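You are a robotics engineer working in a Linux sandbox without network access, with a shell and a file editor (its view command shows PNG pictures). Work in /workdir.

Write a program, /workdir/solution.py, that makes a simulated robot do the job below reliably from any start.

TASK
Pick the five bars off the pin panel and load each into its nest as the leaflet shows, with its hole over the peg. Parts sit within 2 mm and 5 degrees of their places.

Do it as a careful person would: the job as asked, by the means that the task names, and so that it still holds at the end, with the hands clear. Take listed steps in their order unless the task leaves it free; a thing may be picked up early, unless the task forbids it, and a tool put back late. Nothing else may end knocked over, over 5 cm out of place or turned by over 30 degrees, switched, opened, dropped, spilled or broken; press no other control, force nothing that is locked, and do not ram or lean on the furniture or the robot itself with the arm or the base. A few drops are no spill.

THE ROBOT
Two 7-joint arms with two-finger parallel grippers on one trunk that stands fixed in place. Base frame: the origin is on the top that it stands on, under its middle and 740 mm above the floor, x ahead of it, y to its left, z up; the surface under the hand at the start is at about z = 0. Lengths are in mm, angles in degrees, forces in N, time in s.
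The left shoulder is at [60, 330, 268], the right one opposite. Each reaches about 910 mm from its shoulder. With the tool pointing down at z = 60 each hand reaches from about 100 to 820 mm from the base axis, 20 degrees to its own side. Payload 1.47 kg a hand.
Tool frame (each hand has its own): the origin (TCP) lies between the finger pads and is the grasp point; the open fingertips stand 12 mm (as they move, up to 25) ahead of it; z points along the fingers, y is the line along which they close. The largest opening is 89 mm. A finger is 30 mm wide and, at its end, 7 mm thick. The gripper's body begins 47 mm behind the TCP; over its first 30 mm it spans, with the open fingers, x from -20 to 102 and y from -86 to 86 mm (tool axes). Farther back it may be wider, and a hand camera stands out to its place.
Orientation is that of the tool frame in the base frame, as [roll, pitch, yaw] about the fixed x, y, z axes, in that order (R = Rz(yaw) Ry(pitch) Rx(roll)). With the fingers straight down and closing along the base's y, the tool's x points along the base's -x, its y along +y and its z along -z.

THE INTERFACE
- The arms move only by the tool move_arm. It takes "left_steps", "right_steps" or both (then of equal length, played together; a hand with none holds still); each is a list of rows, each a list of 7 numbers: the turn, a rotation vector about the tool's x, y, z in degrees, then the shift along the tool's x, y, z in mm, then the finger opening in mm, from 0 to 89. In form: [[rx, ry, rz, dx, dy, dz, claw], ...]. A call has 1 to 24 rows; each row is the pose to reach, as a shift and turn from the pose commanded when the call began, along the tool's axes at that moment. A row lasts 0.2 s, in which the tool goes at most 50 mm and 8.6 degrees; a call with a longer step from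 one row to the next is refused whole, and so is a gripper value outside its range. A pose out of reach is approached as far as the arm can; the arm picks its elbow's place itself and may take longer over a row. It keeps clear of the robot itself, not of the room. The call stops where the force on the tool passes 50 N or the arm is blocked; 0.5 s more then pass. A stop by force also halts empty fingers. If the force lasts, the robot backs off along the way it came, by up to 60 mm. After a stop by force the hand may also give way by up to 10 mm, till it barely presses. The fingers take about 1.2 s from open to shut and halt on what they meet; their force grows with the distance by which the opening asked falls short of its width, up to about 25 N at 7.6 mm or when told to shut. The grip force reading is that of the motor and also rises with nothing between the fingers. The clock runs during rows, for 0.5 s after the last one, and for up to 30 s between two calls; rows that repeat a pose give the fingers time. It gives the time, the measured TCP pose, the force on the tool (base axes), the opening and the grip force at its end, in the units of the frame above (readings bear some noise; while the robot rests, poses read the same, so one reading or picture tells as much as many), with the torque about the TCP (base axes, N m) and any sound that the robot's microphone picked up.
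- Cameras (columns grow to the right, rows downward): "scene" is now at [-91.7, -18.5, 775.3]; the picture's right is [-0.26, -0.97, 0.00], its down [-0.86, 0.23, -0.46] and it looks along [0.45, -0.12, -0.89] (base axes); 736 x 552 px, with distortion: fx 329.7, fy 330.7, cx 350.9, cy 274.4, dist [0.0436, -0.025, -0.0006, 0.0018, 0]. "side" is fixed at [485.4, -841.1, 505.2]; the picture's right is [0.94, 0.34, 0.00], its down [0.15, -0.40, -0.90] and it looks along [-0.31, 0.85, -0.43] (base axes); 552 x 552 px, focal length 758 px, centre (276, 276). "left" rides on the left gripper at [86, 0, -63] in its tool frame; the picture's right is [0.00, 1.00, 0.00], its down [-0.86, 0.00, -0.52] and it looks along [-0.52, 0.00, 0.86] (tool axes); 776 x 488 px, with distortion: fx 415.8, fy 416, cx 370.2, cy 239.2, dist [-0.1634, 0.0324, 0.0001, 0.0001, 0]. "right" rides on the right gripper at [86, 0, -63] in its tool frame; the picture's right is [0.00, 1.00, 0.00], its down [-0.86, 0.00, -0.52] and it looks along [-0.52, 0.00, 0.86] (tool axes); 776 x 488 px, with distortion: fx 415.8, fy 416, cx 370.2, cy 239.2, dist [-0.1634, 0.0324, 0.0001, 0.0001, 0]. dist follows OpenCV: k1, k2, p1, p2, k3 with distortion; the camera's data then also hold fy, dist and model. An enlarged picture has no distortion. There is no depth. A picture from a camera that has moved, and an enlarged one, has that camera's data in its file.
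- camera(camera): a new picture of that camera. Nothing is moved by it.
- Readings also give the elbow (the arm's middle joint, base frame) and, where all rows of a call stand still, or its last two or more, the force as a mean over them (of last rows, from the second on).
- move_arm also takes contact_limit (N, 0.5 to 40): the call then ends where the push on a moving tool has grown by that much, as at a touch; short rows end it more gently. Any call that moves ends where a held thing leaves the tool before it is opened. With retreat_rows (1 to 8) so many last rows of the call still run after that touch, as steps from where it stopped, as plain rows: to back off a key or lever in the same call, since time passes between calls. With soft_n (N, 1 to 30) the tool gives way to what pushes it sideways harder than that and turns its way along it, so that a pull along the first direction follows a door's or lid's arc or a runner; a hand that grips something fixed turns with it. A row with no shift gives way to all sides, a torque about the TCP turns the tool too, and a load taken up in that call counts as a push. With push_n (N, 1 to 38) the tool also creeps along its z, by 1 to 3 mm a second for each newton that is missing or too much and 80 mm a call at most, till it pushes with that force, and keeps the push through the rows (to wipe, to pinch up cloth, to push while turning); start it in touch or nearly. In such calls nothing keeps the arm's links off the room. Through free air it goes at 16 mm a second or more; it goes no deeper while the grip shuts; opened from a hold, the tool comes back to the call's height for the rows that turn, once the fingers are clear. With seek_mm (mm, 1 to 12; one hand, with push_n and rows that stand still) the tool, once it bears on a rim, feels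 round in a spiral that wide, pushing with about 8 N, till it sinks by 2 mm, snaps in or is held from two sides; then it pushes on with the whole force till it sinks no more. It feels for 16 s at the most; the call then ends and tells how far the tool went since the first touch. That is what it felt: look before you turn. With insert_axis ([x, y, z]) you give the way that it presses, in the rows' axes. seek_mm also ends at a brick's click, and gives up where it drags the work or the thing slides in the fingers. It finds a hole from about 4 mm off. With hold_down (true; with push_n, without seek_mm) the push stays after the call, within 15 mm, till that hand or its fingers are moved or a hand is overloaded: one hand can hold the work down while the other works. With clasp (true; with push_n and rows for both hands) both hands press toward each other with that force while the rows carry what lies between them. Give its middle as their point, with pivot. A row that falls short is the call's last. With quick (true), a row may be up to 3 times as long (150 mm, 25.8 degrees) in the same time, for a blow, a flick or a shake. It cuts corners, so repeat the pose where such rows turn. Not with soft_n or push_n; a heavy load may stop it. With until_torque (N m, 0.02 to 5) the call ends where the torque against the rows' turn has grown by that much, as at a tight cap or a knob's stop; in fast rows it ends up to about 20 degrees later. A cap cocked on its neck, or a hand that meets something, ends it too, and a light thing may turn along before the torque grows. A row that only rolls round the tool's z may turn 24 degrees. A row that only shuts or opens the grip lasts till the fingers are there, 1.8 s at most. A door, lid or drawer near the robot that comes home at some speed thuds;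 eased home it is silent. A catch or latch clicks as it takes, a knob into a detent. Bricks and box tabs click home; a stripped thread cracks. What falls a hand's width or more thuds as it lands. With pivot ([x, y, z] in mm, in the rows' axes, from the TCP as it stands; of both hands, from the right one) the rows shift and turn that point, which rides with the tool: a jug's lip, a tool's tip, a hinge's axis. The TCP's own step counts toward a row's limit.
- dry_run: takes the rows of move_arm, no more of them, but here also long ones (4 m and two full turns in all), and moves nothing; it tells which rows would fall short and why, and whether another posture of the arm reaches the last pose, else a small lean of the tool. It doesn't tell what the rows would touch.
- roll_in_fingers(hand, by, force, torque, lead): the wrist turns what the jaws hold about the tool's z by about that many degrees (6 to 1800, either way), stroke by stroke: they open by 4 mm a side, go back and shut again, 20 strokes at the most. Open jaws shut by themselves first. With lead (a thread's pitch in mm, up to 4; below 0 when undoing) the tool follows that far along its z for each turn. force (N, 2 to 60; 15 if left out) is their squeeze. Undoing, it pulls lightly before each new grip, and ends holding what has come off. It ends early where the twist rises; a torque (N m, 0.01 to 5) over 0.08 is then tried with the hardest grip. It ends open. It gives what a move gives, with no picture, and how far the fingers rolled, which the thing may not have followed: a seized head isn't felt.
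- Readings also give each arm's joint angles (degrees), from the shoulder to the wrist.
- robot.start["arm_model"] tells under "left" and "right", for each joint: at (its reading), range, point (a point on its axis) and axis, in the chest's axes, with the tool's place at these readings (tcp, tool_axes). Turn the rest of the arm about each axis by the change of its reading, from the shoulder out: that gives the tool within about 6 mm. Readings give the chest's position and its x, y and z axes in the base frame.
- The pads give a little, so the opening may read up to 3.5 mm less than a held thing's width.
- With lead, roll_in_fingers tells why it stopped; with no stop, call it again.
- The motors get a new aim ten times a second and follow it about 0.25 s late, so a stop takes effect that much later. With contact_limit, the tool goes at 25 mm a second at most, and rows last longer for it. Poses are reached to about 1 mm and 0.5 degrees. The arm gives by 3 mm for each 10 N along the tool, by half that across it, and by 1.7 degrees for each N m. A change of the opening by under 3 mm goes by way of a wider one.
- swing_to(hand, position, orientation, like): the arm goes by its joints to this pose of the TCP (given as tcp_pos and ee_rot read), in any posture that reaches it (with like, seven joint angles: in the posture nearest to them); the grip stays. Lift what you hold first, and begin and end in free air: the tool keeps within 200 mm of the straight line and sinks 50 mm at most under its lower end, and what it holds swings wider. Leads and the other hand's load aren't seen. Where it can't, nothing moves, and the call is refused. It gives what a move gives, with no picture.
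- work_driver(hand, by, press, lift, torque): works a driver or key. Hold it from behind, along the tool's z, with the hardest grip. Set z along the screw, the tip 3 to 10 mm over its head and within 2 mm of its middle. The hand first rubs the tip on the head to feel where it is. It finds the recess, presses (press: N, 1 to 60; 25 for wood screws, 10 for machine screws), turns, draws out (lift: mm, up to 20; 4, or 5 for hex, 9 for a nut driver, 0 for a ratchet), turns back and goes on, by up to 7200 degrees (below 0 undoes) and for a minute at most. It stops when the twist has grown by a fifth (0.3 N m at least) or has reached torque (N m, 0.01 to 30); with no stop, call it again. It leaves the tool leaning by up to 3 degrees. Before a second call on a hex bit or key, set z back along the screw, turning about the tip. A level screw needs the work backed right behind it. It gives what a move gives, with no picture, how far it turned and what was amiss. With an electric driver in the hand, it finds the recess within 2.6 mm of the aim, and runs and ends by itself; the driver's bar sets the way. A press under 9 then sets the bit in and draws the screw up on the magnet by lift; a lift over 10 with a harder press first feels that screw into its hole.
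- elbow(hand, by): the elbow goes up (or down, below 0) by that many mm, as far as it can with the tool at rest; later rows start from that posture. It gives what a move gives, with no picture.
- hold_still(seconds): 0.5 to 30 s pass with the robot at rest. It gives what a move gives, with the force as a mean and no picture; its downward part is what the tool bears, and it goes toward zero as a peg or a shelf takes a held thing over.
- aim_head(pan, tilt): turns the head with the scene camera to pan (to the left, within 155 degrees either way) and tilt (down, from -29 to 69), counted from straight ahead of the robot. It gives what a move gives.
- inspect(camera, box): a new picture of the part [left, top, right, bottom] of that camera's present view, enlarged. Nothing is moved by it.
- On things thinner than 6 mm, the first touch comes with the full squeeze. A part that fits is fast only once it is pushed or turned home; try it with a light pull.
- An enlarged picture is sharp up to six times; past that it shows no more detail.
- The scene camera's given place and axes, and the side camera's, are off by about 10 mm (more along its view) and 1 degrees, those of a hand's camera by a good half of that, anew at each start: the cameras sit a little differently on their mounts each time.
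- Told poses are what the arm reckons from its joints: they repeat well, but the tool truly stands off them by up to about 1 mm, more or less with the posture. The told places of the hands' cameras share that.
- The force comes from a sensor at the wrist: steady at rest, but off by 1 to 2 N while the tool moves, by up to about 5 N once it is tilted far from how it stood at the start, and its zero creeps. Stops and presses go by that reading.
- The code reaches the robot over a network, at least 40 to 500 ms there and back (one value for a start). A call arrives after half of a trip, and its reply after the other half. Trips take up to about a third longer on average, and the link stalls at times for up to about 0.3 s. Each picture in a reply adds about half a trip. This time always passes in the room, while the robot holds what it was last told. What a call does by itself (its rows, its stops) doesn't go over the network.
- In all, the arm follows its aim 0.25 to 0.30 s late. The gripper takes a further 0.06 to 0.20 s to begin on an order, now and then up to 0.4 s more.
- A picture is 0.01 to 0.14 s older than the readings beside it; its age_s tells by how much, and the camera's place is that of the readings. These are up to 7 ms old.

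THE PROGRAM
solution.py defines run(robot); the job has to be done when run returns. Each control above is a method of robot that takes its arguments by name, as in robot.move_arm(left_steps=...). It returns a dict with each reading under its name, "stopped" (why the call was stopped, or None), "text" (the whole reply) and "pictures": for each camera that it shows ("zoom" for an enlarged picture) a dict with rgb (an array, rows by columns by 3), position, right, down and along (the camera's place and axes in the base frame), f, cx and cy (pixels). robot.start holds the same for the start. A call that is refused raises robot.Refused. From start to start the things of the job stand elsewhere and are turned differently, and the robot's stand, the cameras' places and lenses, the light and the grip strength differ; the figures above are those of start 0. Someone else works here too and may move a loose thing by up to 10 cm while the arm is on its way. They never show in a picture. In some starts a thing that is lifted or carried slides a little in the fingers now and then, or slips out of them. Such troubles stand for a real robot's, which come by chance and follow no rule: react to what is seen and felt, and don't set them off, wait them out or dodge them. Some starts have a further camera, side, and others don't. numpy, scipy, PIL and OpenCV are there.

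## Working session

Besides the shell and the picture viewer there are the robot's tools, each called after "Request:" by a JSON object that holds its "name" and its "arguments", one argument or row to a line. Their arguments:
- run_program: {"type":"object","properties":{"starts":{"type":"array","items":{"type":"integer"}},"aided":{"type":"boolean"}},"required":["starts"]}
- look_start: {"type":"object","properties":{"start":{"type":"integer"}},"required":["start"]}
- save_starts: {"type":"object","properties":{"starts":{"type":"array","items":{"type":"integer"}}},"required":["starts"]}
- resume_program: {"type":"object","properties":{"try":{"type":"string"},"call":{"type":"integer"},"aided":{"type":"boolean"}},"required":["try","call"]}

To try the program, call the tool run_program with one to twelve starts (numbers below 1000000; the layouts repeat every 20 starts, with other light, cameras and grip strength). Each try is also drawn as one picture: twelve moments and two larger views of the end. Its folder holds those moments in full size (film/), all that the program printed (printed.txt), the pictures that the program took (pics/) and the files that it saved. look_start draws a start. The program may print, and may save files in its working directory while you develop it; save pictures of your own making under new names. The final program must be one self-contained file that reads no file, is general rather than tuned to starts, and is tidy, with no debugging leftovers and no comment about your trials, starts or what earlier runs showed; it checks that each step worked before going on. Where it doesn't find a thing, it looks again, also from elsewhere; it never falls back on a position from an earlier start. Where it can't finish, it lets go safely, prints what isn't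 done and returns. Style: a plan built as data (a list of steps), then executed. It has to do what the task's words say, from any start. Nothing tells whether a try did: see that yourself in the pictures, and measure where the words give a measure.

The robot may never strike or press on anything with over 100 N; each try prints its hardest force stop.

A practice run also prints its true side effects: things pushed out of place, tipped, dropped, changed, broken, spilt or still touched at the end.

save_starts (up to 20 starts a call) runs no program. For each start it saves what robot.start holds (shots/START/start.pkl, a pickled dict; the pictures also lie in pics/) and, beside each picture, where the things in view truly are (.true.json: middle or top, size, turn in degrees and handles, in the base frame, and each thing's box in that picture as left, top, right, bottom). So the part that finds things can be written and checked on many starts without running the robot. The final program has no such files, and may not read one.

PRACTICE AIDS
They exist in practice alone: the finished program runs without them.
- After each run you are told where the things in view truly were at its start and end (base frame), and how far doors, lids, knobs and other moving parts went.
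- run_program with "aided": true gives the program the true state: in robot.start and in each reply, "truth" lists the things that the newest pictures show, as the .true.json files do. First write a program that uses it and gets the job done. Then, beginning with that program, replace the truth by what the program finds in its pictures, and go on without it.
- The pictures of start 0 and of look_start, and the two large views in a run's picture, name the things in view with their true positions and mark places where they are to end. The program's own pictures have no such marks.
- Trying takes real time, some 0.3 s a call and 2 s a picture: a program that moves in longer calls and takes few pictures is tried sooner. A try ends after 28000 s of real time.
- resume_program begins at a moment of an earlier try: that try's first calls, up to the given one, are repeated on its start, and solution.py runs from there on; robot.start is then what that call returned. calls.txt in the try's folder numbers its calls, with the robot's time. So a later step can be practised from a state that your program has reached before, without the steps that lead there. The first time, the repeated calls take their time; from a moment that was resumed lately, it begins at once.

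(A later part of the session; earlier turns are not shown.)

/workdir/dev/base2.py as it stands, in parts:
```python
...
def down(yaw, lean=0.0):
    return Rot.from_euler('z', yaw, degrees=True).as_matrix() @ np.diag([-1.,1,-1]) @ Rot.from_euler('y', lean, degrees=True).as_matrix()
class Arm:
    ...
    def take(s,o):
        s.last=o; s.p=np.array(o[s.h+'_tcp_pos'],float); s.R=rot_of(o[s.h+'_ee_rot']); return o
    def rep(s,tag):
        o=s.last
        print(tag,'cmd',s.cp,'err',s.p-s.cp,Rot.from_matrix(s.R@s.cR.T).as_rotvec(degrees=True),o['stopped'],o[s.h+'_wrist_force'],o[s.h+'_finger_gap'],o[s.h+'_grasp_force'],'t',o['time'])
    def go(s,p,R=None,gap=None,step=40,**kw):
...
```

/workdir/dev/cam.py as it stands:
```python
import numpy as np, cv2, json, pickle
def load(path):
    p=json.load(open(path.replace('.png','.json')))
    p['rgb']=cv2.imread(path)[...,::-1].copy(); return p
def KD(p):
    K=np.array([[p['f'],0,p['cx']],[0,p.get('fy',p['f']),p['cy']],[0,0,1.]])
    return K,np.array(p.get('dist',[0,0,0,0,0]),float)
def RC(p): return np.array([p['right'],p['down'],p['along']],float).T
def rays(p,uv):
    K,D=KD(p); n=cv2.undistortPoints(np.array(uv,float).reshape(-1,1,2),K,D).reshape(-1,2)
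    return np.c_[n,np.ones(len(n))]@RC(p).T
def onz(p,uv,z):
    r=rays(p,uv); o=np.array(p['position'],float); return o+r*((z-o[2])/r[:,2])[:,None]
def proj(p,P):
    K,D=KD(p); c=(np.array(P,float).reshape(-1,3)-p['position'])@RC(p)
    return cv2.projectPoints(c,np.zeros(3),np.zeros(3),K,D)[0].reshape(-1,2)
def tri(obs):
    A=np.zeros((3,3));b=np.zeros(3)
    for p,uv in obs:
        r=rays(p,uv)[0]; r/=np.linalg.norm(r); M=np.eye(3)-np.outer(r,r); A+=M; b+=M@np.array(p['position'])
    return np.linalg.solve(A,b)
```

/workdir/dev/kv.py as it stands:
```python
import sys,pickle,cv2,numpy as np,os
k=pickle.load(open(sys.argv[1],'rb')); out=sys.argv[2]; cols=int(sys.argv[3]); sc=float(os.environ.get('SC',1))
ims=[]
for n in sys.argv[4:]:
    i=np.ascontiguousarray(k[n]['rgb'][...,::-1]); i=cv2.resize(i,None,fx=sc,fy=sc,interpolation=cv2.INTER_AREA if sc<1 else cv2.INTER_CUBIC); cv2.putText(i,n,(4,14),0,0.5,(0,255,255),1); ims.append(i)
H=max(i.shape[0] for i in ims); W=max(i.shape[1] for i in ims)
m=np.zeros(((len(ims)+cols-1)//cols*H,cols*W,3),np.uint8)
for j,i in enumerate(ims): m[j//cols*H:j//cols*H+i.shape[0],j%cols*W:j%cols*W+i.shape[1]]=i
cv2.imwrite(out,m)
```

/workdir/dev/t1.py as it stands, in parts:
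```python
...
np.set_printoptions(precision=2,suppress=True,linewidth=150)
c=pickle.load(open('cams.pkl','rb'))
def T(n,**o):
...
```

Request:
{"name": "run_program", "arguments": {
  "starts": [0],
  "aided": true
}}

```text
start 0: the program ran to its end; ended at 86 s after 70 calls; force stops 0; side effects: none; picture: runs/005_start0/film.png
truly, at the start (base frame, mm): drilled brass bar middle [209.0, 98.0, 27.0], turned 87.0 degrees; drilled black bar middle [205.0, 195.0, 34.0], turned -90.0 degrees; drilled blue bar middle [205.0, -45.0, 34.0], turned -90.0 degrees; drilled steel bar middle [205.0, 135.0, 34.0], turned 90.0 degrees; drilled red bar middle [201.0, 37.0, 27.0], turned 90.0 degrees; leaflet middle [521.0, -167.0, 133.0], turned -96.0 degrees
truly, at the end (base frame, mm): drilled brass bar middle [209.0, 98.0, 27.0], turned 87.0 degrees; drilled black bar middle [205.0, 195.0, 34.0], turned -90.0 degrees; drilled blue bar middle [209.0, -215.0, 49.0], turned -90.0 degrees; drilled steel bar middle [205.0, 135.0, 34.0], turned 90.0 degrees; drilled red bar middle [201.0, 37.0, 27.0], turned 90.0 degrees; leaflet middle [521.0, -167.0, 133.0], turned -96.0 degrees
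-15.3  51.1] err [ 0.   0.1 -0.1] [0. 0. 0.] None [0.0, 0.2, 0.0] 9.6 0.1 t 58.6
go cmd [205. -15.  80.] err [-0.1 -0.8  0.2] [ 0.1 -0.   0.1] None [0.1, 0.4, -0.1] 9.6 0.0 t 59.5
  hold cmd [205. -15.  80.] err [ 0.  -0.3  0.3] [0. 0. 0.] None [0.3, 0.5, -0.4] 9.6 0.0 t 60.8
go cmd [206. -45.  80.] err [-0.2  0.  -0.3] [0. 0. 0.] None [0.3, 0.1, 0.1] 21.8 0.1 t 62.3
go cmd [206. -45.  53.] err [ 0.1  0.1 -0.3] [ 0.   0.1 -0. ] None [0.0, 0.3, 0.0] 21.8 0.0 t 65.3
go cmd [206. -45.  53.] err [0.2 0.3 0. ] [ 0.   0.1 -0. ] None [-0.4, 0.5, 0.1] 12.8 24.8 t 67.2
time: 67.2
left_tcp_pos: [349.9, 175.4, 364.8]
left_ee_rot: [179.9, 0.0, 180.0]
left_wrist_force: [0.2, 0.2, 0.0]
left_mean force: [0.13, 0.19, 0.02]
left_torque: [-0.03, 0.02, -0.01]
left_finger_gap: 89.0
left_grasp_force: 0.2
left_joint angles: [61.1, -31.8, -23.4, 120.7, -12.1, 89.0, -138.9]
left_elbow: [23.1, 439.0, 542.0]
right_tcp_pos: [206.2, -44.7, 53.0]
right_ee_rot: [-179.9, -0.1, 179.9]
right_wrist_force: [-0.4, 0.5, 0.1]
right_mean force: [-0.37, 0.45, 0.07]
right_torque: [-0.07, -0.06, 0.01]
right_finger_gap: 12.8
right_grasp_force: 24.8
right_joint angles: [65.7, -7.3, -2.9, 159.1, -0.8, 28.3, -116.5]
right_elbow: [68.9, -317.9, 565.2]
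right joints allow a turn about the tool's z of: [300.0, -60.0]
chest position: [-0.1, 0.2, 268.1]
chest axes: [[1.0, 0.0, 0.0], [0.0, 1.0, 0.0], [0.0, 0.0, 1.0]]
head pan, tilt: [-15.1, 62.5]
go cmd [206. -45. 110.] err [-0.4 -0.3 -0.1] [-0.   0.   0.1] None [-0.2, 0.4, -0.3] 12.8 25.6 t 68.8
go cmd [ 209.5 -215.    95. ] err [ 0.4  0.  -0.2] [ 0.1 -0.  -0. ] None [0.2, 0.8, -0.4] 12.8 24.5 t 71.3
  hold cmd [ 209.5 -215.    95. ] err [ 0.4  0.1 -0.2] [0. 0. 0.] None [0.1, 0.8, -0.3] 12.8 24.2 t 72.5
go cmd [ 209.5 -215.    85. ] err [ 0.7 -0.3 -0.3] [0. 0. 0.] None [-0.1, 0.8, 0.0] 12.8 25.2 t 73.9
  hold cmd [ 209.5 -215.    85. ] err [ 0.5 -0.4 -0.6] [0. 0. 0.] None [0.1, 0.7, 0.2] 12.8 25.2 t 75.1
go cmd [ 209.5 -215.    66. ] err [ 0.6 -0.1  1.9] [0. 0. 0.] stopped in row 19 (right hand): the force on the tool changed by as much as was asked; the commanded pose now lies on the row's line, as far along as the tool got [-0.1, 0.6, 0.5] 12.8 24.8 t 80.2
  hold cmd [ 210.1 -215.1   67.9] err [0. 0. 0.] [0. 0. 0.] None [-0.1, 0.7, 0.2] 12.8 25.0 t 81.4
go cmd [ 210.1 -215.1   67.9] err [ 0.   0.  -0.1] [0. 0. 0.] None [0.3, 0.7, 0.1] 22.1 0.0 t 83.5
go cmd [ 209.5 -215.   110. ] err [-0.2  0.1 -0.1] [-0.  -0.1 -0. ] None [0.4, 0.6, -0.3] 22.1 0.1 t 85.0
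```

```bash
cd /workdir; R=$(ls -d runs/* | tail -1); grep -v '^left\|^chest\|^head' $R/printed.txt | cut -c1-200; cd dev; python kv.py ../$R/keep.pkl a.png 2 low held hover2 in open up
```

```text
go cmd [ 250. -100.  200.] err [-0.2  0.1 -0.2] [-0.2 -0.1 -0.1] None [0.2, 1.0, 0.1] 19.8 0.1 t 1.8
  hold cmd [ 250. -100.  200.] err [ 0.2 -0.3 -0.1] [-0.1  0.  -0.1] None [0.0, 0.5, -0.1] 19.8 0.0 t 3.0
  hold cmd [ 250. -100.  200.] err [ 0.2 -0.3 -0.1] [-0.1  0.  -0.1] None [0.2, 0.6, -0.3] 19.8 0.0 t 5.7
go cmd [205. -15.  80.] err [ 0.  -0.2 -0.1] [-0.3  0.1 -0.1] None [-0.1, 0.2, -0.3] 19.8 0.1 t 7.3
  hold cmd [205. -15.  80.] err [ 0.1  0.  -0.3] [-0.1  0.  -0.1] None [0.1, 0.4, 0.2] 19.8 0.1 t 8.5
  hold cmd [205. -15.  80.] err [ 0.1  0.  -0.4] [-0.1  0.  -0.1] None [-0.1, 0.4, 0.2] 19.8 0.0 t 11.3
go cmd [205.5 -15.   80. ] err [-0.4  0.  -0.4] [-0.1  0.  -0.1] None [0.0, 0.3, 0.0] 19.8 0.0 t 12.3
  hold cmd [205.5 -15.   80. ] err [-0.4  0.  -0.4] [-0.1  0.  -0.1] None [0.2, 0.4, 0.1] 19.8 0.1 t 13.5
go cmd [206. -15.  80.] err [ 0.4 -0.3 -0.3] [-0.1  0.  -0.1] None [0.3, 0.4, -0.1] 19.8 0.1 t 14.5
  hold cmd [206. -15.  80.] err [ 0.3 -0.3 -0.3] [-0.1  0.  -0.1] None [0.4, 0.4, 0.1] 19.8 0.1 t 15.7
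go cmd [205.5 -15.   80. ] err [ 0.8 -0.3 -0.3] [-0.1  0.  -0.1] None [0.3, 0.5, 0.0] 19.8 0.1 t 16.7
  hold cmd [205.5 -15.   80. ] err [ 0.8 -0.3 -0.3] [-0.1  0.  -0.1] None [0.4, 0.8, 0.1] 19.8 0.1 t 17.9
go cmd [205.5 -14.5  80. ] err [-0.4 -0.3 -0.5] [-0.1 -0.   0. ] None [-0.1, 0.6, 0.5] 19.8 0.1 t 18.9
  hold cmd [205.5 -14.5  80. ] err [-0.3 -0.3 -0.4] [-0.1  0.  -0.1] None [0.1, 0.6, 0.3] 19.8 0.0 t 20.2
go cmd [205.5 -15.5  80. ] err [-0.3  0.7 -0.4] [-0.1  0.  -0.1] None [-0.1, 0.5, 0.3] 19.8 0.0 t 21.2
  hold cmd [205.5 -15.5  80. ] err [-0.3  0.7 -0.4] [-0.1  0.  -0.1] None [-0.1, 0.6, 0.2] 19.8 0.1 t 22.4
go cmd [205.5 -15.5  79.5] err [-0.3  0.7  0.1] [-0.1  0.  -0.1] None [0.0, 0.5, 0.3] 19.8 0.0 t 23.4
  hold cmd [205.5 -15.5  79.5] err [-0.3  0.7  0.1] [-0.1  0.  -0.1] None [0.1, 0.5, 0.2] 19.8 0.0 t 24.6
go cmd [205.5 -15.5  80.5] err [0.9 0.5 0.1] [-0.1  0.  -0.1] None [-0.1, 0.5, -0.1] 19.8 0.0 t 25.6
  hold cmd [205.5 -15.5  80.5] err [0.8 0.5 0. ] [-0.1  0.  -0.1] None [0.1, 0.6, 0.1] 19.8 0.0 t 26.9
go cmd [205.5 -15.5  80.5] err [0.8 0.5 0. ] [-0.1  0.  -0.1] None [0.1, 0.6, -0.2] 19.8 0.0 t 27.8
  hold cmd [205.5 -15.5  80.5] err [0.8 0.5 0. ] [-0.1  0.  -0.1] None [0.2, 0.8, 0.0] 19.8 0.0 t 29.1
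go cmd [205. -15.  80.] err [-0.2  0.1 -0.6] [-0.1 -0.   0. ] None [0.4, 0.4, -0.1] 19.8 0.0 t 30.1
  hold cmd [205. -15.  80.] err [ 0.   0.1 -0.5] [-0.1  0.  -0.1] None [0.2, 0.3, -0.2] 19.8 0.0 t 31.3
go cmd [205. -15.  54.] err [0.4 0.6 0.3] [-0.1  0.  -0.1] None [0.7, 0.4, 1.8] 19.8 0.0 t 32.3
  hold cmd [205. -15.  54.] err [0.1 0.2 0.3] [-0.1 -0.   0. ] None [0.3, 0.6, 1.9] 19.5 0.0 t 33.5
go cmd [205. -15.  44.] err [-0.1  0.2 10.3] [-0.2  0.1 -0.1] stopped in row 4 (right hand): the force on the tool changed by as much as was asked; the commanded pose now lies on the row's line, as fa
0, -60.0]
stopped in row 4 (right hand): the force on the tool changed by as much as was asked; the commanded pose now lies on the row's line, as far along as the tool got
  hold cmd [204.9 -14.8  54.3] err [0.2 0.2 0.1] [ 0.1 -0.1 -0. ] None [-0.2, -0.1, 0.5] 19.8 0.4 t 36.2
[205.1 -14.6  54.4]
go cmd [204.9 -14.8  54.3] err [0.2 0.2 0.1] [ 0.1 -0.1 -0. ] None [-0.1, 0.0, 0.4] 19.8 0.1 t 37.2
  hold cmd [204.9 -14.8  54.3] err [0.2 0.2 0.1] [ 0.1 -0.1 -0. ] None [0.0, 0.0, 0.2] 19.8 0.6 t 38.5
go cmd [204.9 -14.8  55.3] err [0.1 0.1 0. ] [ 0.1 -0.1 -0. ] None [0.1, 0.1, 0.2] 19.8 0.0 t 39.4
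  hold cmd [204.9 -14.8  55.3] err [0.2 0.2 0. ] [ 0.1 -0.1 -0. ] None [0.2, 0.1, 0.1] 19.8 0.0 t 40.7
go cmd [204.9 -14.8  56.3] err [0.  0.1 0.1] [ 0.1 -0.1 -0. ] None [0.5, 0.4, -0.1] 19.8 0.0 t 41.7
  hold cmd [204.9 -14.8  56.3] err [0.1 0.1 0.1] [ 0.1 -0.1 -0. ] None [0.3, 0.2, 0.1] 19.8 0.1 t 42.9
go cmd [205. -15.  80.] err [ 0.  -1.1  0.3] [ 0.2 -0.1 -0. ] None [0.1, 0.3, -0.2] 19.8 0.0 t 43.9
  hold cmd [205. -15.  80.] err [-0.1 -0.8  0.2] [ 0.1 -0.1 -0. ] None [0.0, 0.2, -0.3] 19.8 0.1 t 45.1
go cmd [205. -15.  54.] err [ 0.1 -0.3  0.4] [ 0.1 -0.1 -0. ] None [-0.1, 0.4, 0.2] 9.6 0.0 t 46.6
  hold cmd [205. -15.  54.] err [ 0.2 -0.2  0.4] [ 0.1 -0.1 -0. ] None [-0.2, 0.3, 0.3] 9.6 0.0 t 47.9
go cmd [205. -15.  44.] err [ 0.2 -0.3  5.1] [ 0.1 -0.1 -0. ] stopped in row 10 (right hand): the force on the tool changed by as much as was asked; the commanded pose now lies on the row's line, as f
, -60.0]
stopped in row 10 (right hand): the force on the tool changed by as much as was asked; the commanded pose now lies on the row's line, as far along as the tool got
  hold cmd [205.2 -15.3  49.1] err [0.1 0.  0. ] [0. 0. 0.] None [0.2, 0.0, 0.4] 9.6 0.1 t 51.9
[205.3 -15.3  49.1]
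go cmd [205.2 -15.3  49.1] err [0.1 0.  0. ] [0. 0. 0.] None [0.1, 0.0, 0.3] 9.6 0.0 t 52.9
  hold cmd [205.2 -15.3  49.1] err [0.1 0.  0. ] [0. 0. 0.] None [0.0, 0.1, 0.3] 9.6 0.1 t 54.1
go cmd [205.2 -15.3  50.1] err [0.  0.  0.4] [0. 0. 0.] None [0.2, 0.3, 0.0] 9.6 0.1 t 55.1
  hold cmd [205.2 -15.3  50.1] err [ 0.  -0.1  0.3] [0. 0. 0.] None [0.3, -0.1, 0.0] 9.6 0.2 t 56.4
go cmd [205.2 -15.3  51.1] err [0.  0.2 0. ] [0. 0. 0.] None [0.1, 0.3, -0.2] 9.6 0.0 t 57.3
  hold cmd [205.2 -15.3  51.1] err [ 0.   0.1 -0.1] [0. 0. 0.] None [0.0, 0.2, 0.0] 9.6 0.1 t 58.6
go cmd [205. -15.  80.] err [-0.1 -0.8  0.2] [ 0.1 -0.   0.1] None [0.1, 0.4, -0.1] 9.6 0.0 t 59.5
  hold cmd [205. -15.  80.] err [ 0.  -0.3  0.3] [0. 0. 0.] None [0.3, 0.5, -0.4] 9.6 0.0 t 60.8
go cmd [206. -45.  80.] err [-0.2  0.  -0.3] [0. 0. 0.] None [0.3, 0.1, 0.1] 21.8 0.1 t 62.3
go cmd [206. -45.  53.] err [ 0.1  0.1 -0.3] [ 0.   0.1 -0. ] None [0.0, 0.3, 0.0] 21.8 0.0 t 65.3
go cmd [206. -45.  53.] err [0.2 0.3 0. ] [ 0.   0.1 -0. ] None [-0.4, 0.5, 0.1] 12.8 24.8 t 67.2
time: 67.2
right_tcp_pos: [206.2, -44.7, 53.0]
right_ee_rot: [-179.9, -0.1, 179.9]
right_wrist_force: [-0.4, 0.5, 0.1]
right_mean force: [-0.37, 0.45, 0.07]
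right_torque: [-0.07, -0.06, 0.01]
right_finger_gap: 12.8
right_grasp_force: 24.8
right_joint angles: [65.7, -7.3, -2.9, 159.1, -0.8, 28.3, -116.5]
right_elbow: [68.9, -317.9, 565.2]
right joints allow a turn about the tool's z of: [300.0, -60.0]
go cmd [206. -45. 110.] err [-0.4 -0.3 -0.1] [-0.   0.   0.1] None [-0.2, 0.4, -0.3] 12.8 25.6 t 68.8
go cmd [ 209.5 -215.    95. ] err [ 0.4  0.  -0.2] [ 0.1 -0.  -0. ] None [0.2, 0.8, -0.4] 12.8 24.5 t 71.3
  hold cmd [ 209.5 -215.    95. ] err [ 0.4  0.1 -0.2] [0. 0. 0.] None [0.1, 0.8, -0.3] 12.8 24.2 t 72.5
go cmd [ 209.5 -215.    85. ] err [ 0.7 -0.3 -0.3] [0. 0. 0.] None [-0.1, 0.8, 0.0] 12.8 25.2 t 73.9
  hold cmd [ 209.5 -215.    85. ] err [ 0.5 -0.4 -0.6] [0. 0. 0.] None [0.1, 0.7, 0.2] 12.8 25.2 t 75.1
go cmd [ 209.5 -215.    66. ] err [ 0.6 -0.1  1.9] [0. 0. 0.] stopped in row 19 (right hand): the force on the tool changed by as much as was asked; the commanded pose now lies on the row's line, as f
  hold cmd [ 210.1 -215.1   67.9] err [0. 0. 0.] [0. 0. 0.] None [-0.1, 0.7, 0.2] 12.8 25.0 t 81.4
go cmd [ 210.1 -215.1   67.9] err [ 0.   0.  -0.1] [0. 0. 0.] None [0.3, 0.7, 0.1] 22.1 0.0 t 83.5
go cmd [ 209.5 -215.   110. ] err [-0.2  0.1 -0.1] [-0.  -0.1 -0. ] None [0.4, 0.6, -0.3] 22.1 0.1 t 85.0
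```

View /workdir/dev/a.png

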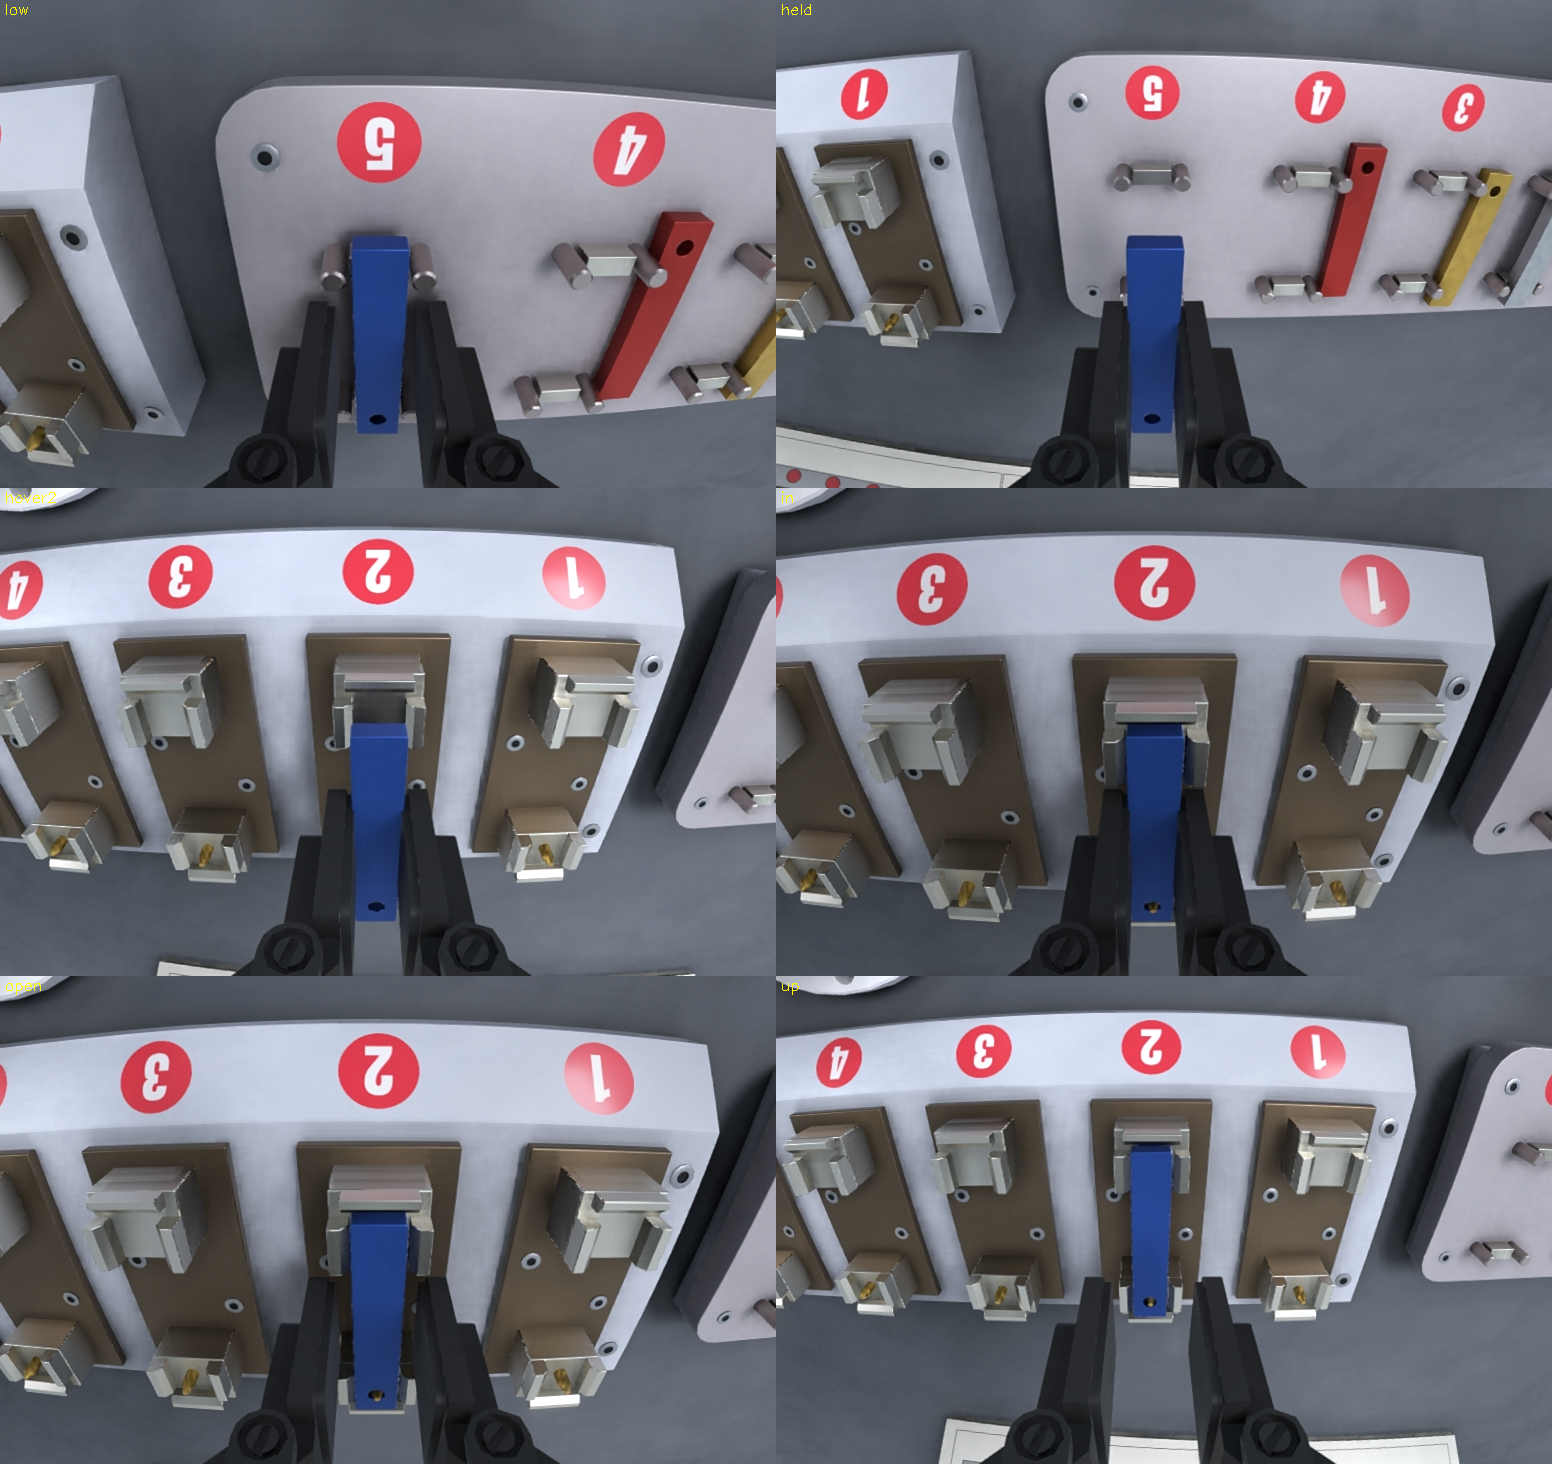

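```bash
cd /workdir; cat dev/base2.py > solution.py; cat >> solution.py <<'E'
def run(robot):
    a=Arm(robot,'right'); l=Arm(robot,'left')
    def J(): print('     q',a.last['right_joint angles'],a.last['right_elbow'])
    def swing(p,R,like=None):
        t=a.last['time']
        try: a.take(robot.swing_to(hand='right',position=list(map(float,p)),orientation=list(map(float,Rot.from_matrix(R).as_euler('xyz',degrees=True))),**({'like':like} if like else {})))
        except robot.Refused as e: print('REF',e); return
        a.cp=np.array(p,float);a.cR=R; a.rep('swing'); J(); print('     like',like,a.last['time']-t, a.last['text'].split('\n')[-1])
    l.go([350,175,450]); l.go([320,480,450]); print(l.last['left_joint angles'],l.last['left_elbow'])
    a.go([300,-145,350],gap=20); a.go([205,0,200]);a.go([205,195,130]); J(); a.go([205,195,70]); J(); a.go([205,195,130])
    a.go([205,100,130],down(-90,-6)); a.go([205,0,130],down(-180,-12)); J()
    for y in (-275,-335,-375):
        a.go([209,y,120]); J(); a.go([209,y,80]); J(); a.go([209,y,120])
    a.go([205,195,130]); J(); a.go([205,195,70]); J(); a.go([205,195,130])
    a.go([209,-335,120]); J(); a.go([209,-335,80]); J(); a.go([209,-335,120])
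    swing([209,-335,120],down(180,-12),[31,-65,-38,175,-31,80,26])
    a.go([209,-335,80]); J(); a.go([209,-335,120]); J()
    swing([209,-335,130],down(180,0),[30,-75,-60,170,-60,85,20])
    a.go([209,-335,80]); J(); a.go([209,-335,130]); J()
    swing([205,0,130],down(180,0),[66,-7,0,150,0,37,66])
    swing([205,0,130],down(0,0),[66,-7,0,150,0,37,-114])
    swing([209,-335,120],down(180,-12),[31,-65,-38,175,-31,80,26])
E
```

```text
(no output)
```

Request:
{"name": "run_program", "arguments": {
  "starts": [0]
}}

```text
start 0: the program ran to its end; ended at 61 s after 33 calls; force stops 0; side effects: none; picture: runs/006_start0/film.png
truly, at the start (base frame, mm): drilled brass bar middle [209.0, 98.0, 27.0], turned 87.0 degrees; drilled black bar middle [205.0, 195.0, 34.0], turned -90.0 degrees; drilled blue bar middle [205.0, -45.0, 34.0], turned -90.0 degrees; drilled steel bar middle [205.0, 135.0, 34.0], turned 90.0 degrees; drilled red bar middle [201.0, 37.0, 27.0], turned 90.0 degrees; leaflet middle [521.0, -167.0, 133.0], turned -96.0 degrees
truly, at the end (base frame, mm): drilled brass bar middle [209.0, 98.0, 27.0], turned 87.0 degrees; drilled black bar middle [205.0, 195.0, 34.0], turned -90.0 degrees; drilled blue bar middle [205.0, -45.0, 34.0], turned -90.0 degrees; drilled steel bar middle [205.0, 135.0, 34.0], turned 90.0 degrees; drilled red bar middle [201.0, 37.0, 27.0], turned 90.0 degrees; leaflet middle [521.0, -167.0, 133.0], turned -96.0 degrees
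rr [-0.6  0.2 -0.4] [ 0.1  -0.1   0.08] None [-0.2, 0.2, -0.2] 19.8 0.1 t 40.5
     q [30.1, -63.6, -35.2, 173.3, -28.2, 79.9, 24.4] [-135.9, -478.1, 437.0]
go cmd [ 209. -335.   80.] err [-0.4  0.3 -0.2] [-0.   0.   0.1] None [0.3, 0.5, -0.2] 19.8 0.0 t 41.6
     q [28.4, -56.6, -40.1, 177.4, -33.5, 69.5, 23.9] [-120.0, -465.0, 463.1]
go cmd [ 209. -335.  120.] err [-0.1  0.  -0.1] [-0.1  -0.2   0.12] None [0.1, 0.1, -0.4] 19.8 0.1 t 42.8
swing cmd [ 209. -335.  120.] err [-0.1  0.  -0.3] [-0.1  -0.1   0.12] None [-0.1, 0.3, -0.2] 19.8 0.1 t 43.8
     q [30.0, -63.4, -35.0, 173.2, -28.2, 79.9, 24.4] [-135.1, -478.1, 437.0]
     like [31, -65, -38, 175, -31, 80, 26] 1.0 head pan, tilt: [-15.1, 62.5]
go cmd [ 209. -335.   80.] err [-0.1  0.   0. ] [-0.   0.1  0.1] None [-0.3, 0.4, -0.3] 19.8 0.1 t 44.8
     q [28.5, -56.3, -40.1, 177.2, -33.3, 69.5, 23.8] [-118.9, -465.0, 463.9]
go cmd [ 209. -335.  120.] err [-0.8 -0.1  0. ] [-0.1  -0.3   0.12] None [-0.2, 0.6, 0.0] 19.8 0.0 t 45.8
     q [29.1, -63.4, -34.0, 173.5, -27.4, 79.7, 23.7] [-138.1, -473.9, 438.2]
swing cmd [ 209. -335.  130.] err [ 0.6 -0.1 -0.4] [-0.  -0.2  0. ] None [0.3, 0.5, 0.2] 19.8 0.1 t 47.3
     q [37.1, -94.0, -41.2, 178.3, -41.4, 95.1, 36.0] [-155.0, -535.1, 287.2]
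     like [30, -75, -60, 170, -60, 85, 20] 1.5 head pan, tilt: [-15.1, 62.5]
go cmd [ 209. -335.   80.] err [1.3 0.1 6. ] [ 0.   0.2 -0.1] None [-0.3, 0.5, 0.2] 19.8 0.1 t 48.6
     q [45.8, -115.6, -67.3, 181.2, -66.6, 115.2, 47.1] [-95.9, -558.9, 160.0]
go cmd [ 209. -335.  130.] err [1.7 0.1 6.1] [-0.2  0.   0. ] None [0.3, 0.2, -0.3] 19.8 0.0 t 49.8
     q [51.4, -103.8, -46.9, 175.2, -48.0, 107.2, 47.8] [-93.1, -583.0, 233.2]
swing cmd [205.   0. 130.] err [-0.4  0.4 -0.7] [-0.2  0.1  0.1] None [0.1, 1.1, 0.6] 19.8 0.0 t 52.6
     q [64.5, -12.2, 1.9, 147.5, 0.6, 44.9, 65.8] [54.1, -339.0, 565.9]
     like [66, -7, 0, 150, 0, 37, 66] 2.8000000000000043 head pan, tilt: [-15.1, 62.5]
swing cmd [205.   0. 130.] err [ 0.4 -0.3  0.1] [ 0.  -0.1  0.1] None [-0.5, 0.4, 0.3] 19.8 0.1 t 57.0
     q [71.9, -12.5, -5.7, 147.7, -1.9, 44.7, -112.4] [61.0, -343.9, 564.9]
     like [66, -7, 0, 150, 0, 37, -114] 4.399999999999999 head pan, tilt: [-15.1, 62.5]
swing cmd [ 209. -335.  120.] err [-0.2  0.3  0.4] [-0.1  -0.1   0.02] None [0.3, 0.6, -0.1] 19.8 0.1 t 60.6
     q [29.6, -63.3, -34.4, 173.2, -27.6, 79.7, 24.1] [-135.9, -475.0, 439.1]
     like [31, -65, -38, 175, -31, 80, 26] 3.6000000000000014 head pan, tilt: [-15.1, 62.5]
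```

```bash
cd /workdir; R=$(ls -d runs/* | tail -1); head -32 $R/printed.txt | cut -c1-150; cd dev; python - <<'E'
from cam import *
d=pickle.load(open('../shots/0/start.pkl','rb'))['pictures']
np.set_printoptions(precision=0,suppress=True)
print(tri([(d['scene'],(298,363)),(d['side'],(203,240))]),tri([(d['scene'],(325,358)),(d['side'],(190,248))]))
E
```

```text
go cmd [350. 175. 450.] err [ 0.  -0.4 -0.4] [-0.   0.  -0.1] None [0.2, 0.4, -0.2] 89.0 0.0 t 1.4
go cmd [320. 480. 450.] err [ 0.4 -0.2 -0.3] [0. 0. 0.] None [0.1, 0.3, -0.1] 89.0 0.1 t 4.5
[60.8, -55.2, -37.8, 102.9, -35.8, 120.4, -163.2] [-18.2, 534.9, 468.9]
go cmd [ 300. -145.  350.] err [-0.9 -0.1 -0.5] [ 0.1 -0.4  0. ] None [-0.2, 0.4, -0.1] 32.6 1.1 t 5.7
go cmd [205.   0. 200.] err [-0.6 -0.3 -0.7] [-0.2 -0.2 -0. ] None [0.2, 0.9, 0.1] 19.8 0.0 t 7.7
go cmd [205. 195. 130.] err [ 0.   0.2 -0.8] [ 0.1 -0.2  0. ] None [-0.1, 0.1, 0.1] 19.8 0.0 t 9.9
     q [71.7, 20.2, 3.3, 107.7, -1.7, 52.1, -104.3] [103.9, -185.9, 524.9]
go cmd [205. 195.  70.] err [0.  0.1 0.1] [ 0.1 -0.2  0. ] None [0.3, 0.8, 0.7] 19.8 0.0 t 11.1
     q [71.1, 25.8, 3.8, 110.2, -2.6, 44.0, -103.6] [112.9, -164.0, 509.1]
go cmd [205. 195. 130.] err [-0.3  0.  -0.5] [ 0.1 -0.2  0. ] None [0.4, 0.4, -0.1] 19.8 0.1 t 12.3
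go cmd [205. 100. 130.] err [-0.1 -0.2 -0.2] [-0.1   0.2   0.08] None [0.1, 0.3, -0.5] 19.8 0.0 t 15.6
go cmd [205.  -0. 130.] err [ 0.3 -0.4 -0.4] [ 0.  -0.1 -0. ] None [-0.3, 0.5, 0.1] 19.8 0.0 t 19.0
     q [75.3, -8.5, -14.4, 142.8, 10.6, 51.7, 54.2] [74.0, -326.9, 565.0]
go cmd [ 209. -275.  120.] err [-0.3 -0.2 -0.5] [ 0.1  -0.1   0.08] None [-0.6, 0.1, -0.4] 19.8 0.0 t 21.4
     q [40.4, -57.4, -28.2, 173.2, -18.9, 73.1, 34.0] [-93.1, -493.1, 464.9]
go cmd [ 209. -275.   80.] err [0.2 0.1 0. ] [-0.1   0.1   0.12] None [0.3, 0.9, 0.1] 19.8 0.1 t 22.3
     q [39.6, -49.5, -31.5, 177.0, -22.1, 62.1, 33.0] [-72.2, -475.2, 492.2]
go cmd [ 209. -275.  120.] err [-0.5 -0.2 -0.2] [ 0.  -0.2  0.1] None [0.1, -0.2, -0.2] 19.8 0.0 t 23.5
go cmd [ 209. -335.  120.] err [-0.5 -0.1 -0.7] [ 0.2  -0.1   0.06] None [-0.1, 0.6, -0.4] 19.8 0.1 t 24.7
     q [29.4, -63.3, -34.8, 173.3, -27.8, 79.6, 23.8] [-136.8, -475.0, 438.1]
go cmd [ 209. -335.   80.] err [-0.5  0.1 -0.3] [-0.   0.1  0.1] None [0.2, 0.5, 0.2] 19.8 0.0 t 25.9
     q [27.9, -56.1, -39.5, 177.4, -32.9, 69.2, 23.3] [-120.1, -463.0, 464.8]
go cmd [ 209. -335.  120.] err [-0.2  0.  -0.5] [-0.1  -0.2   0.12] None [-0.2, 0.4, -0.3] 19.8 0.0 t 27.0
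go cmd [ 209. -375.  120.] err [-0.4 -0.2  0.1] [ 0.1  -0.1   0.08] None [-0.3, 0.3, -0.4] 19.8 0.0 t 28.2
     q [22.9, -64.1, -39.1, 171.9, -33.3, 81.9, 16.6] [-154.0, -456.1, 432.1]
go cmd [ 209. -375.   80.] err [-1.1  0.  -0.5] [-0.   0.1  0.1] None [0.1, 0.5, 0.1] 19.8 0.0 t 29.4
     q [22.5, -58.0, -46.2, 175.8, -40.4, 72.4, 17.3] [-138.2, -452.8, 454.3]
go cmd [ 209. -375.  120.] err [ 0.   0.7 -0.2] [-0.1  -0.2   0.12] None [0.4, 0.5, -0.3] 19.8 0.0 t 30.6
go cmd [205. 195. 130.] err [-0.   0.7 -0.4] [-0.29 -0.1   0.16] None [0.5, 0.8, -0.6] 19.8 0.1 t 34.4
     q [78.9, 23.6, -9.6, 102.4, 17.3, 59.9, 60.3] [100.0, -169.9, 515.9]
go cmd [205. 195.  70.] err [ 0.3  0.2 -0.7] [-0.1  -0.1   0.12] None [-0.2, 0.0, 0.0] 19.8 0.1 t 35.5
     q [77.9, 28.8, -8.1, 105.2, 19.3, 52.0, 57.8] [106.0, -149.0, 500.0]
[ 69.  38. 103.] [ 68. -13. 110.]
```

```bash
cd /workdir/dev; cat > t2.py <<'E'
from cam import *
np.set_printoptions(precision=1,suppress=True,linewidth=150)
c=pickle.load(open('cams.pkl','rb'))
def rect(p,o,ex,ey,w,h,s):
    u,v=np.meshgrid(np.arange(int(w*s))/s,np.arange(int(h*s))/s)
    P=np.array(o)+u[...,None]*np.array(ex)+v[...,None]*np.array(ey)
    uv=proj(p,P).reshape(*u.shape,2).astype(np.float32)
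    return cv2.remap(p['rgb'],uv[...,0],uv[...,1],cv2.INTER_CUBIC)
def grid(im,s,x0,y0,dx,dy,step=20):
    im=im.copy()
    for u in range(0,im.shape[1],int(step*s)):
        cv2.line(im,(u,0),(u,8),(255,255,0)); cv2.putText(im,str(int(x0+dx*u/s)),(u,20),0,.35,(255,255,0))
    for v in range(0,im.shape[0],int(step*s)):
        cv2.line(im,(0,v),(8,v),(255,255,0)); cv2.putText(im,str(int(y0+dy*v/s)),(10,v+4),0,.35,(255,255,0))
    return im
a=grid(rect(c['m_0'],[206.3+80,75+180,24.8],[0,-1,0],[-1,0,0],360,160,3),3,180,80,-1,-1)
b=grid(rect(c['a_0'],[209.45+80,-275.5+180,30],[0,-1,0],[-1,0,0],360,180,3),3,180,80,-1,-1)
d=pickle.load(open('../shots/0/start.pkl','rb'))['pictures']
for n,l,r in (('corner',(257,179),(551,176)),('disc',(208,223),(525,220)),('disc2',(102,197),(399,190)),('disc3',(87,321),(396,319)),('disc4',(146,339),(471,334))):
    print(n,tri([(d['left'],l),(d['right'],r)]))
cv2.imwrite('a.png',np.vstack([a,b])[...,::-1])
E
python t2.py
```

```text
corner [442.7  51.5   8.7]
disc [468.3   8.6  62.3]
disc2 [ 444.7 -117.    44.6]
disc3 [ 541.7 -121.1  129.9]
disc4 [553.1 -50.9 139.7]
```

View /workdir/dev/a.png

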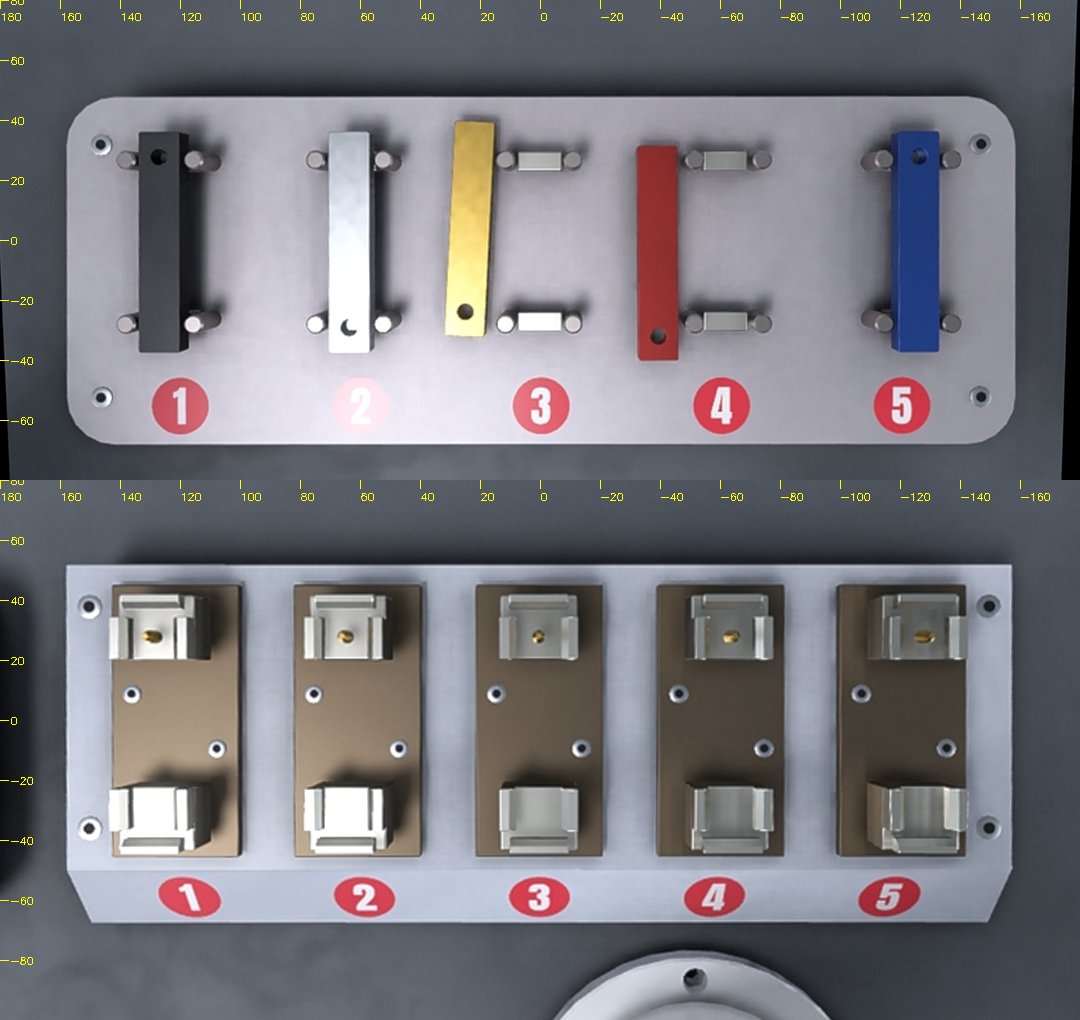

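```bash
cd /workdir/dev; cat > t3.py <<'E'
from cam import *
from t2 import rect,grid
import json
ims=[]
for s,cam in ((0,'right'),(10,'scene'),(4,'right'),(9,'right')):
    d=pickle.load(open(f'../shots/{s}/start.pkl','rb'))['pictures']
    L=[o for o in json.load(open(f'../shots/{s}/pics/000_scene.true.json'))['things'] if o['name']=='leaflet'][0]
    a=np.radians(L['yaw']+90); X=np.array([np.cos(a),np.sin(a),0]); Y=np.array([-np.sin(a),np.cos(a),0]); t=np.radians(36)
    U=X*np.sin(t)+np.array([0,0,np.cos(t)]); o=np.array([*L['centre'][:2],0])-96.5*X
    ims.append(grid(rect(d[cam],o+230*Y+340*U,-Y,-U,460,360,1.5),1.5,230,340,-1,-1))
cv2.imwrite('a.png',np.vstack([np.hstack(ims[:2]),np.hstack(ims[2:])])[...,::-1])
E
python t3.py >/dev/null
```

```text
(no output)
```

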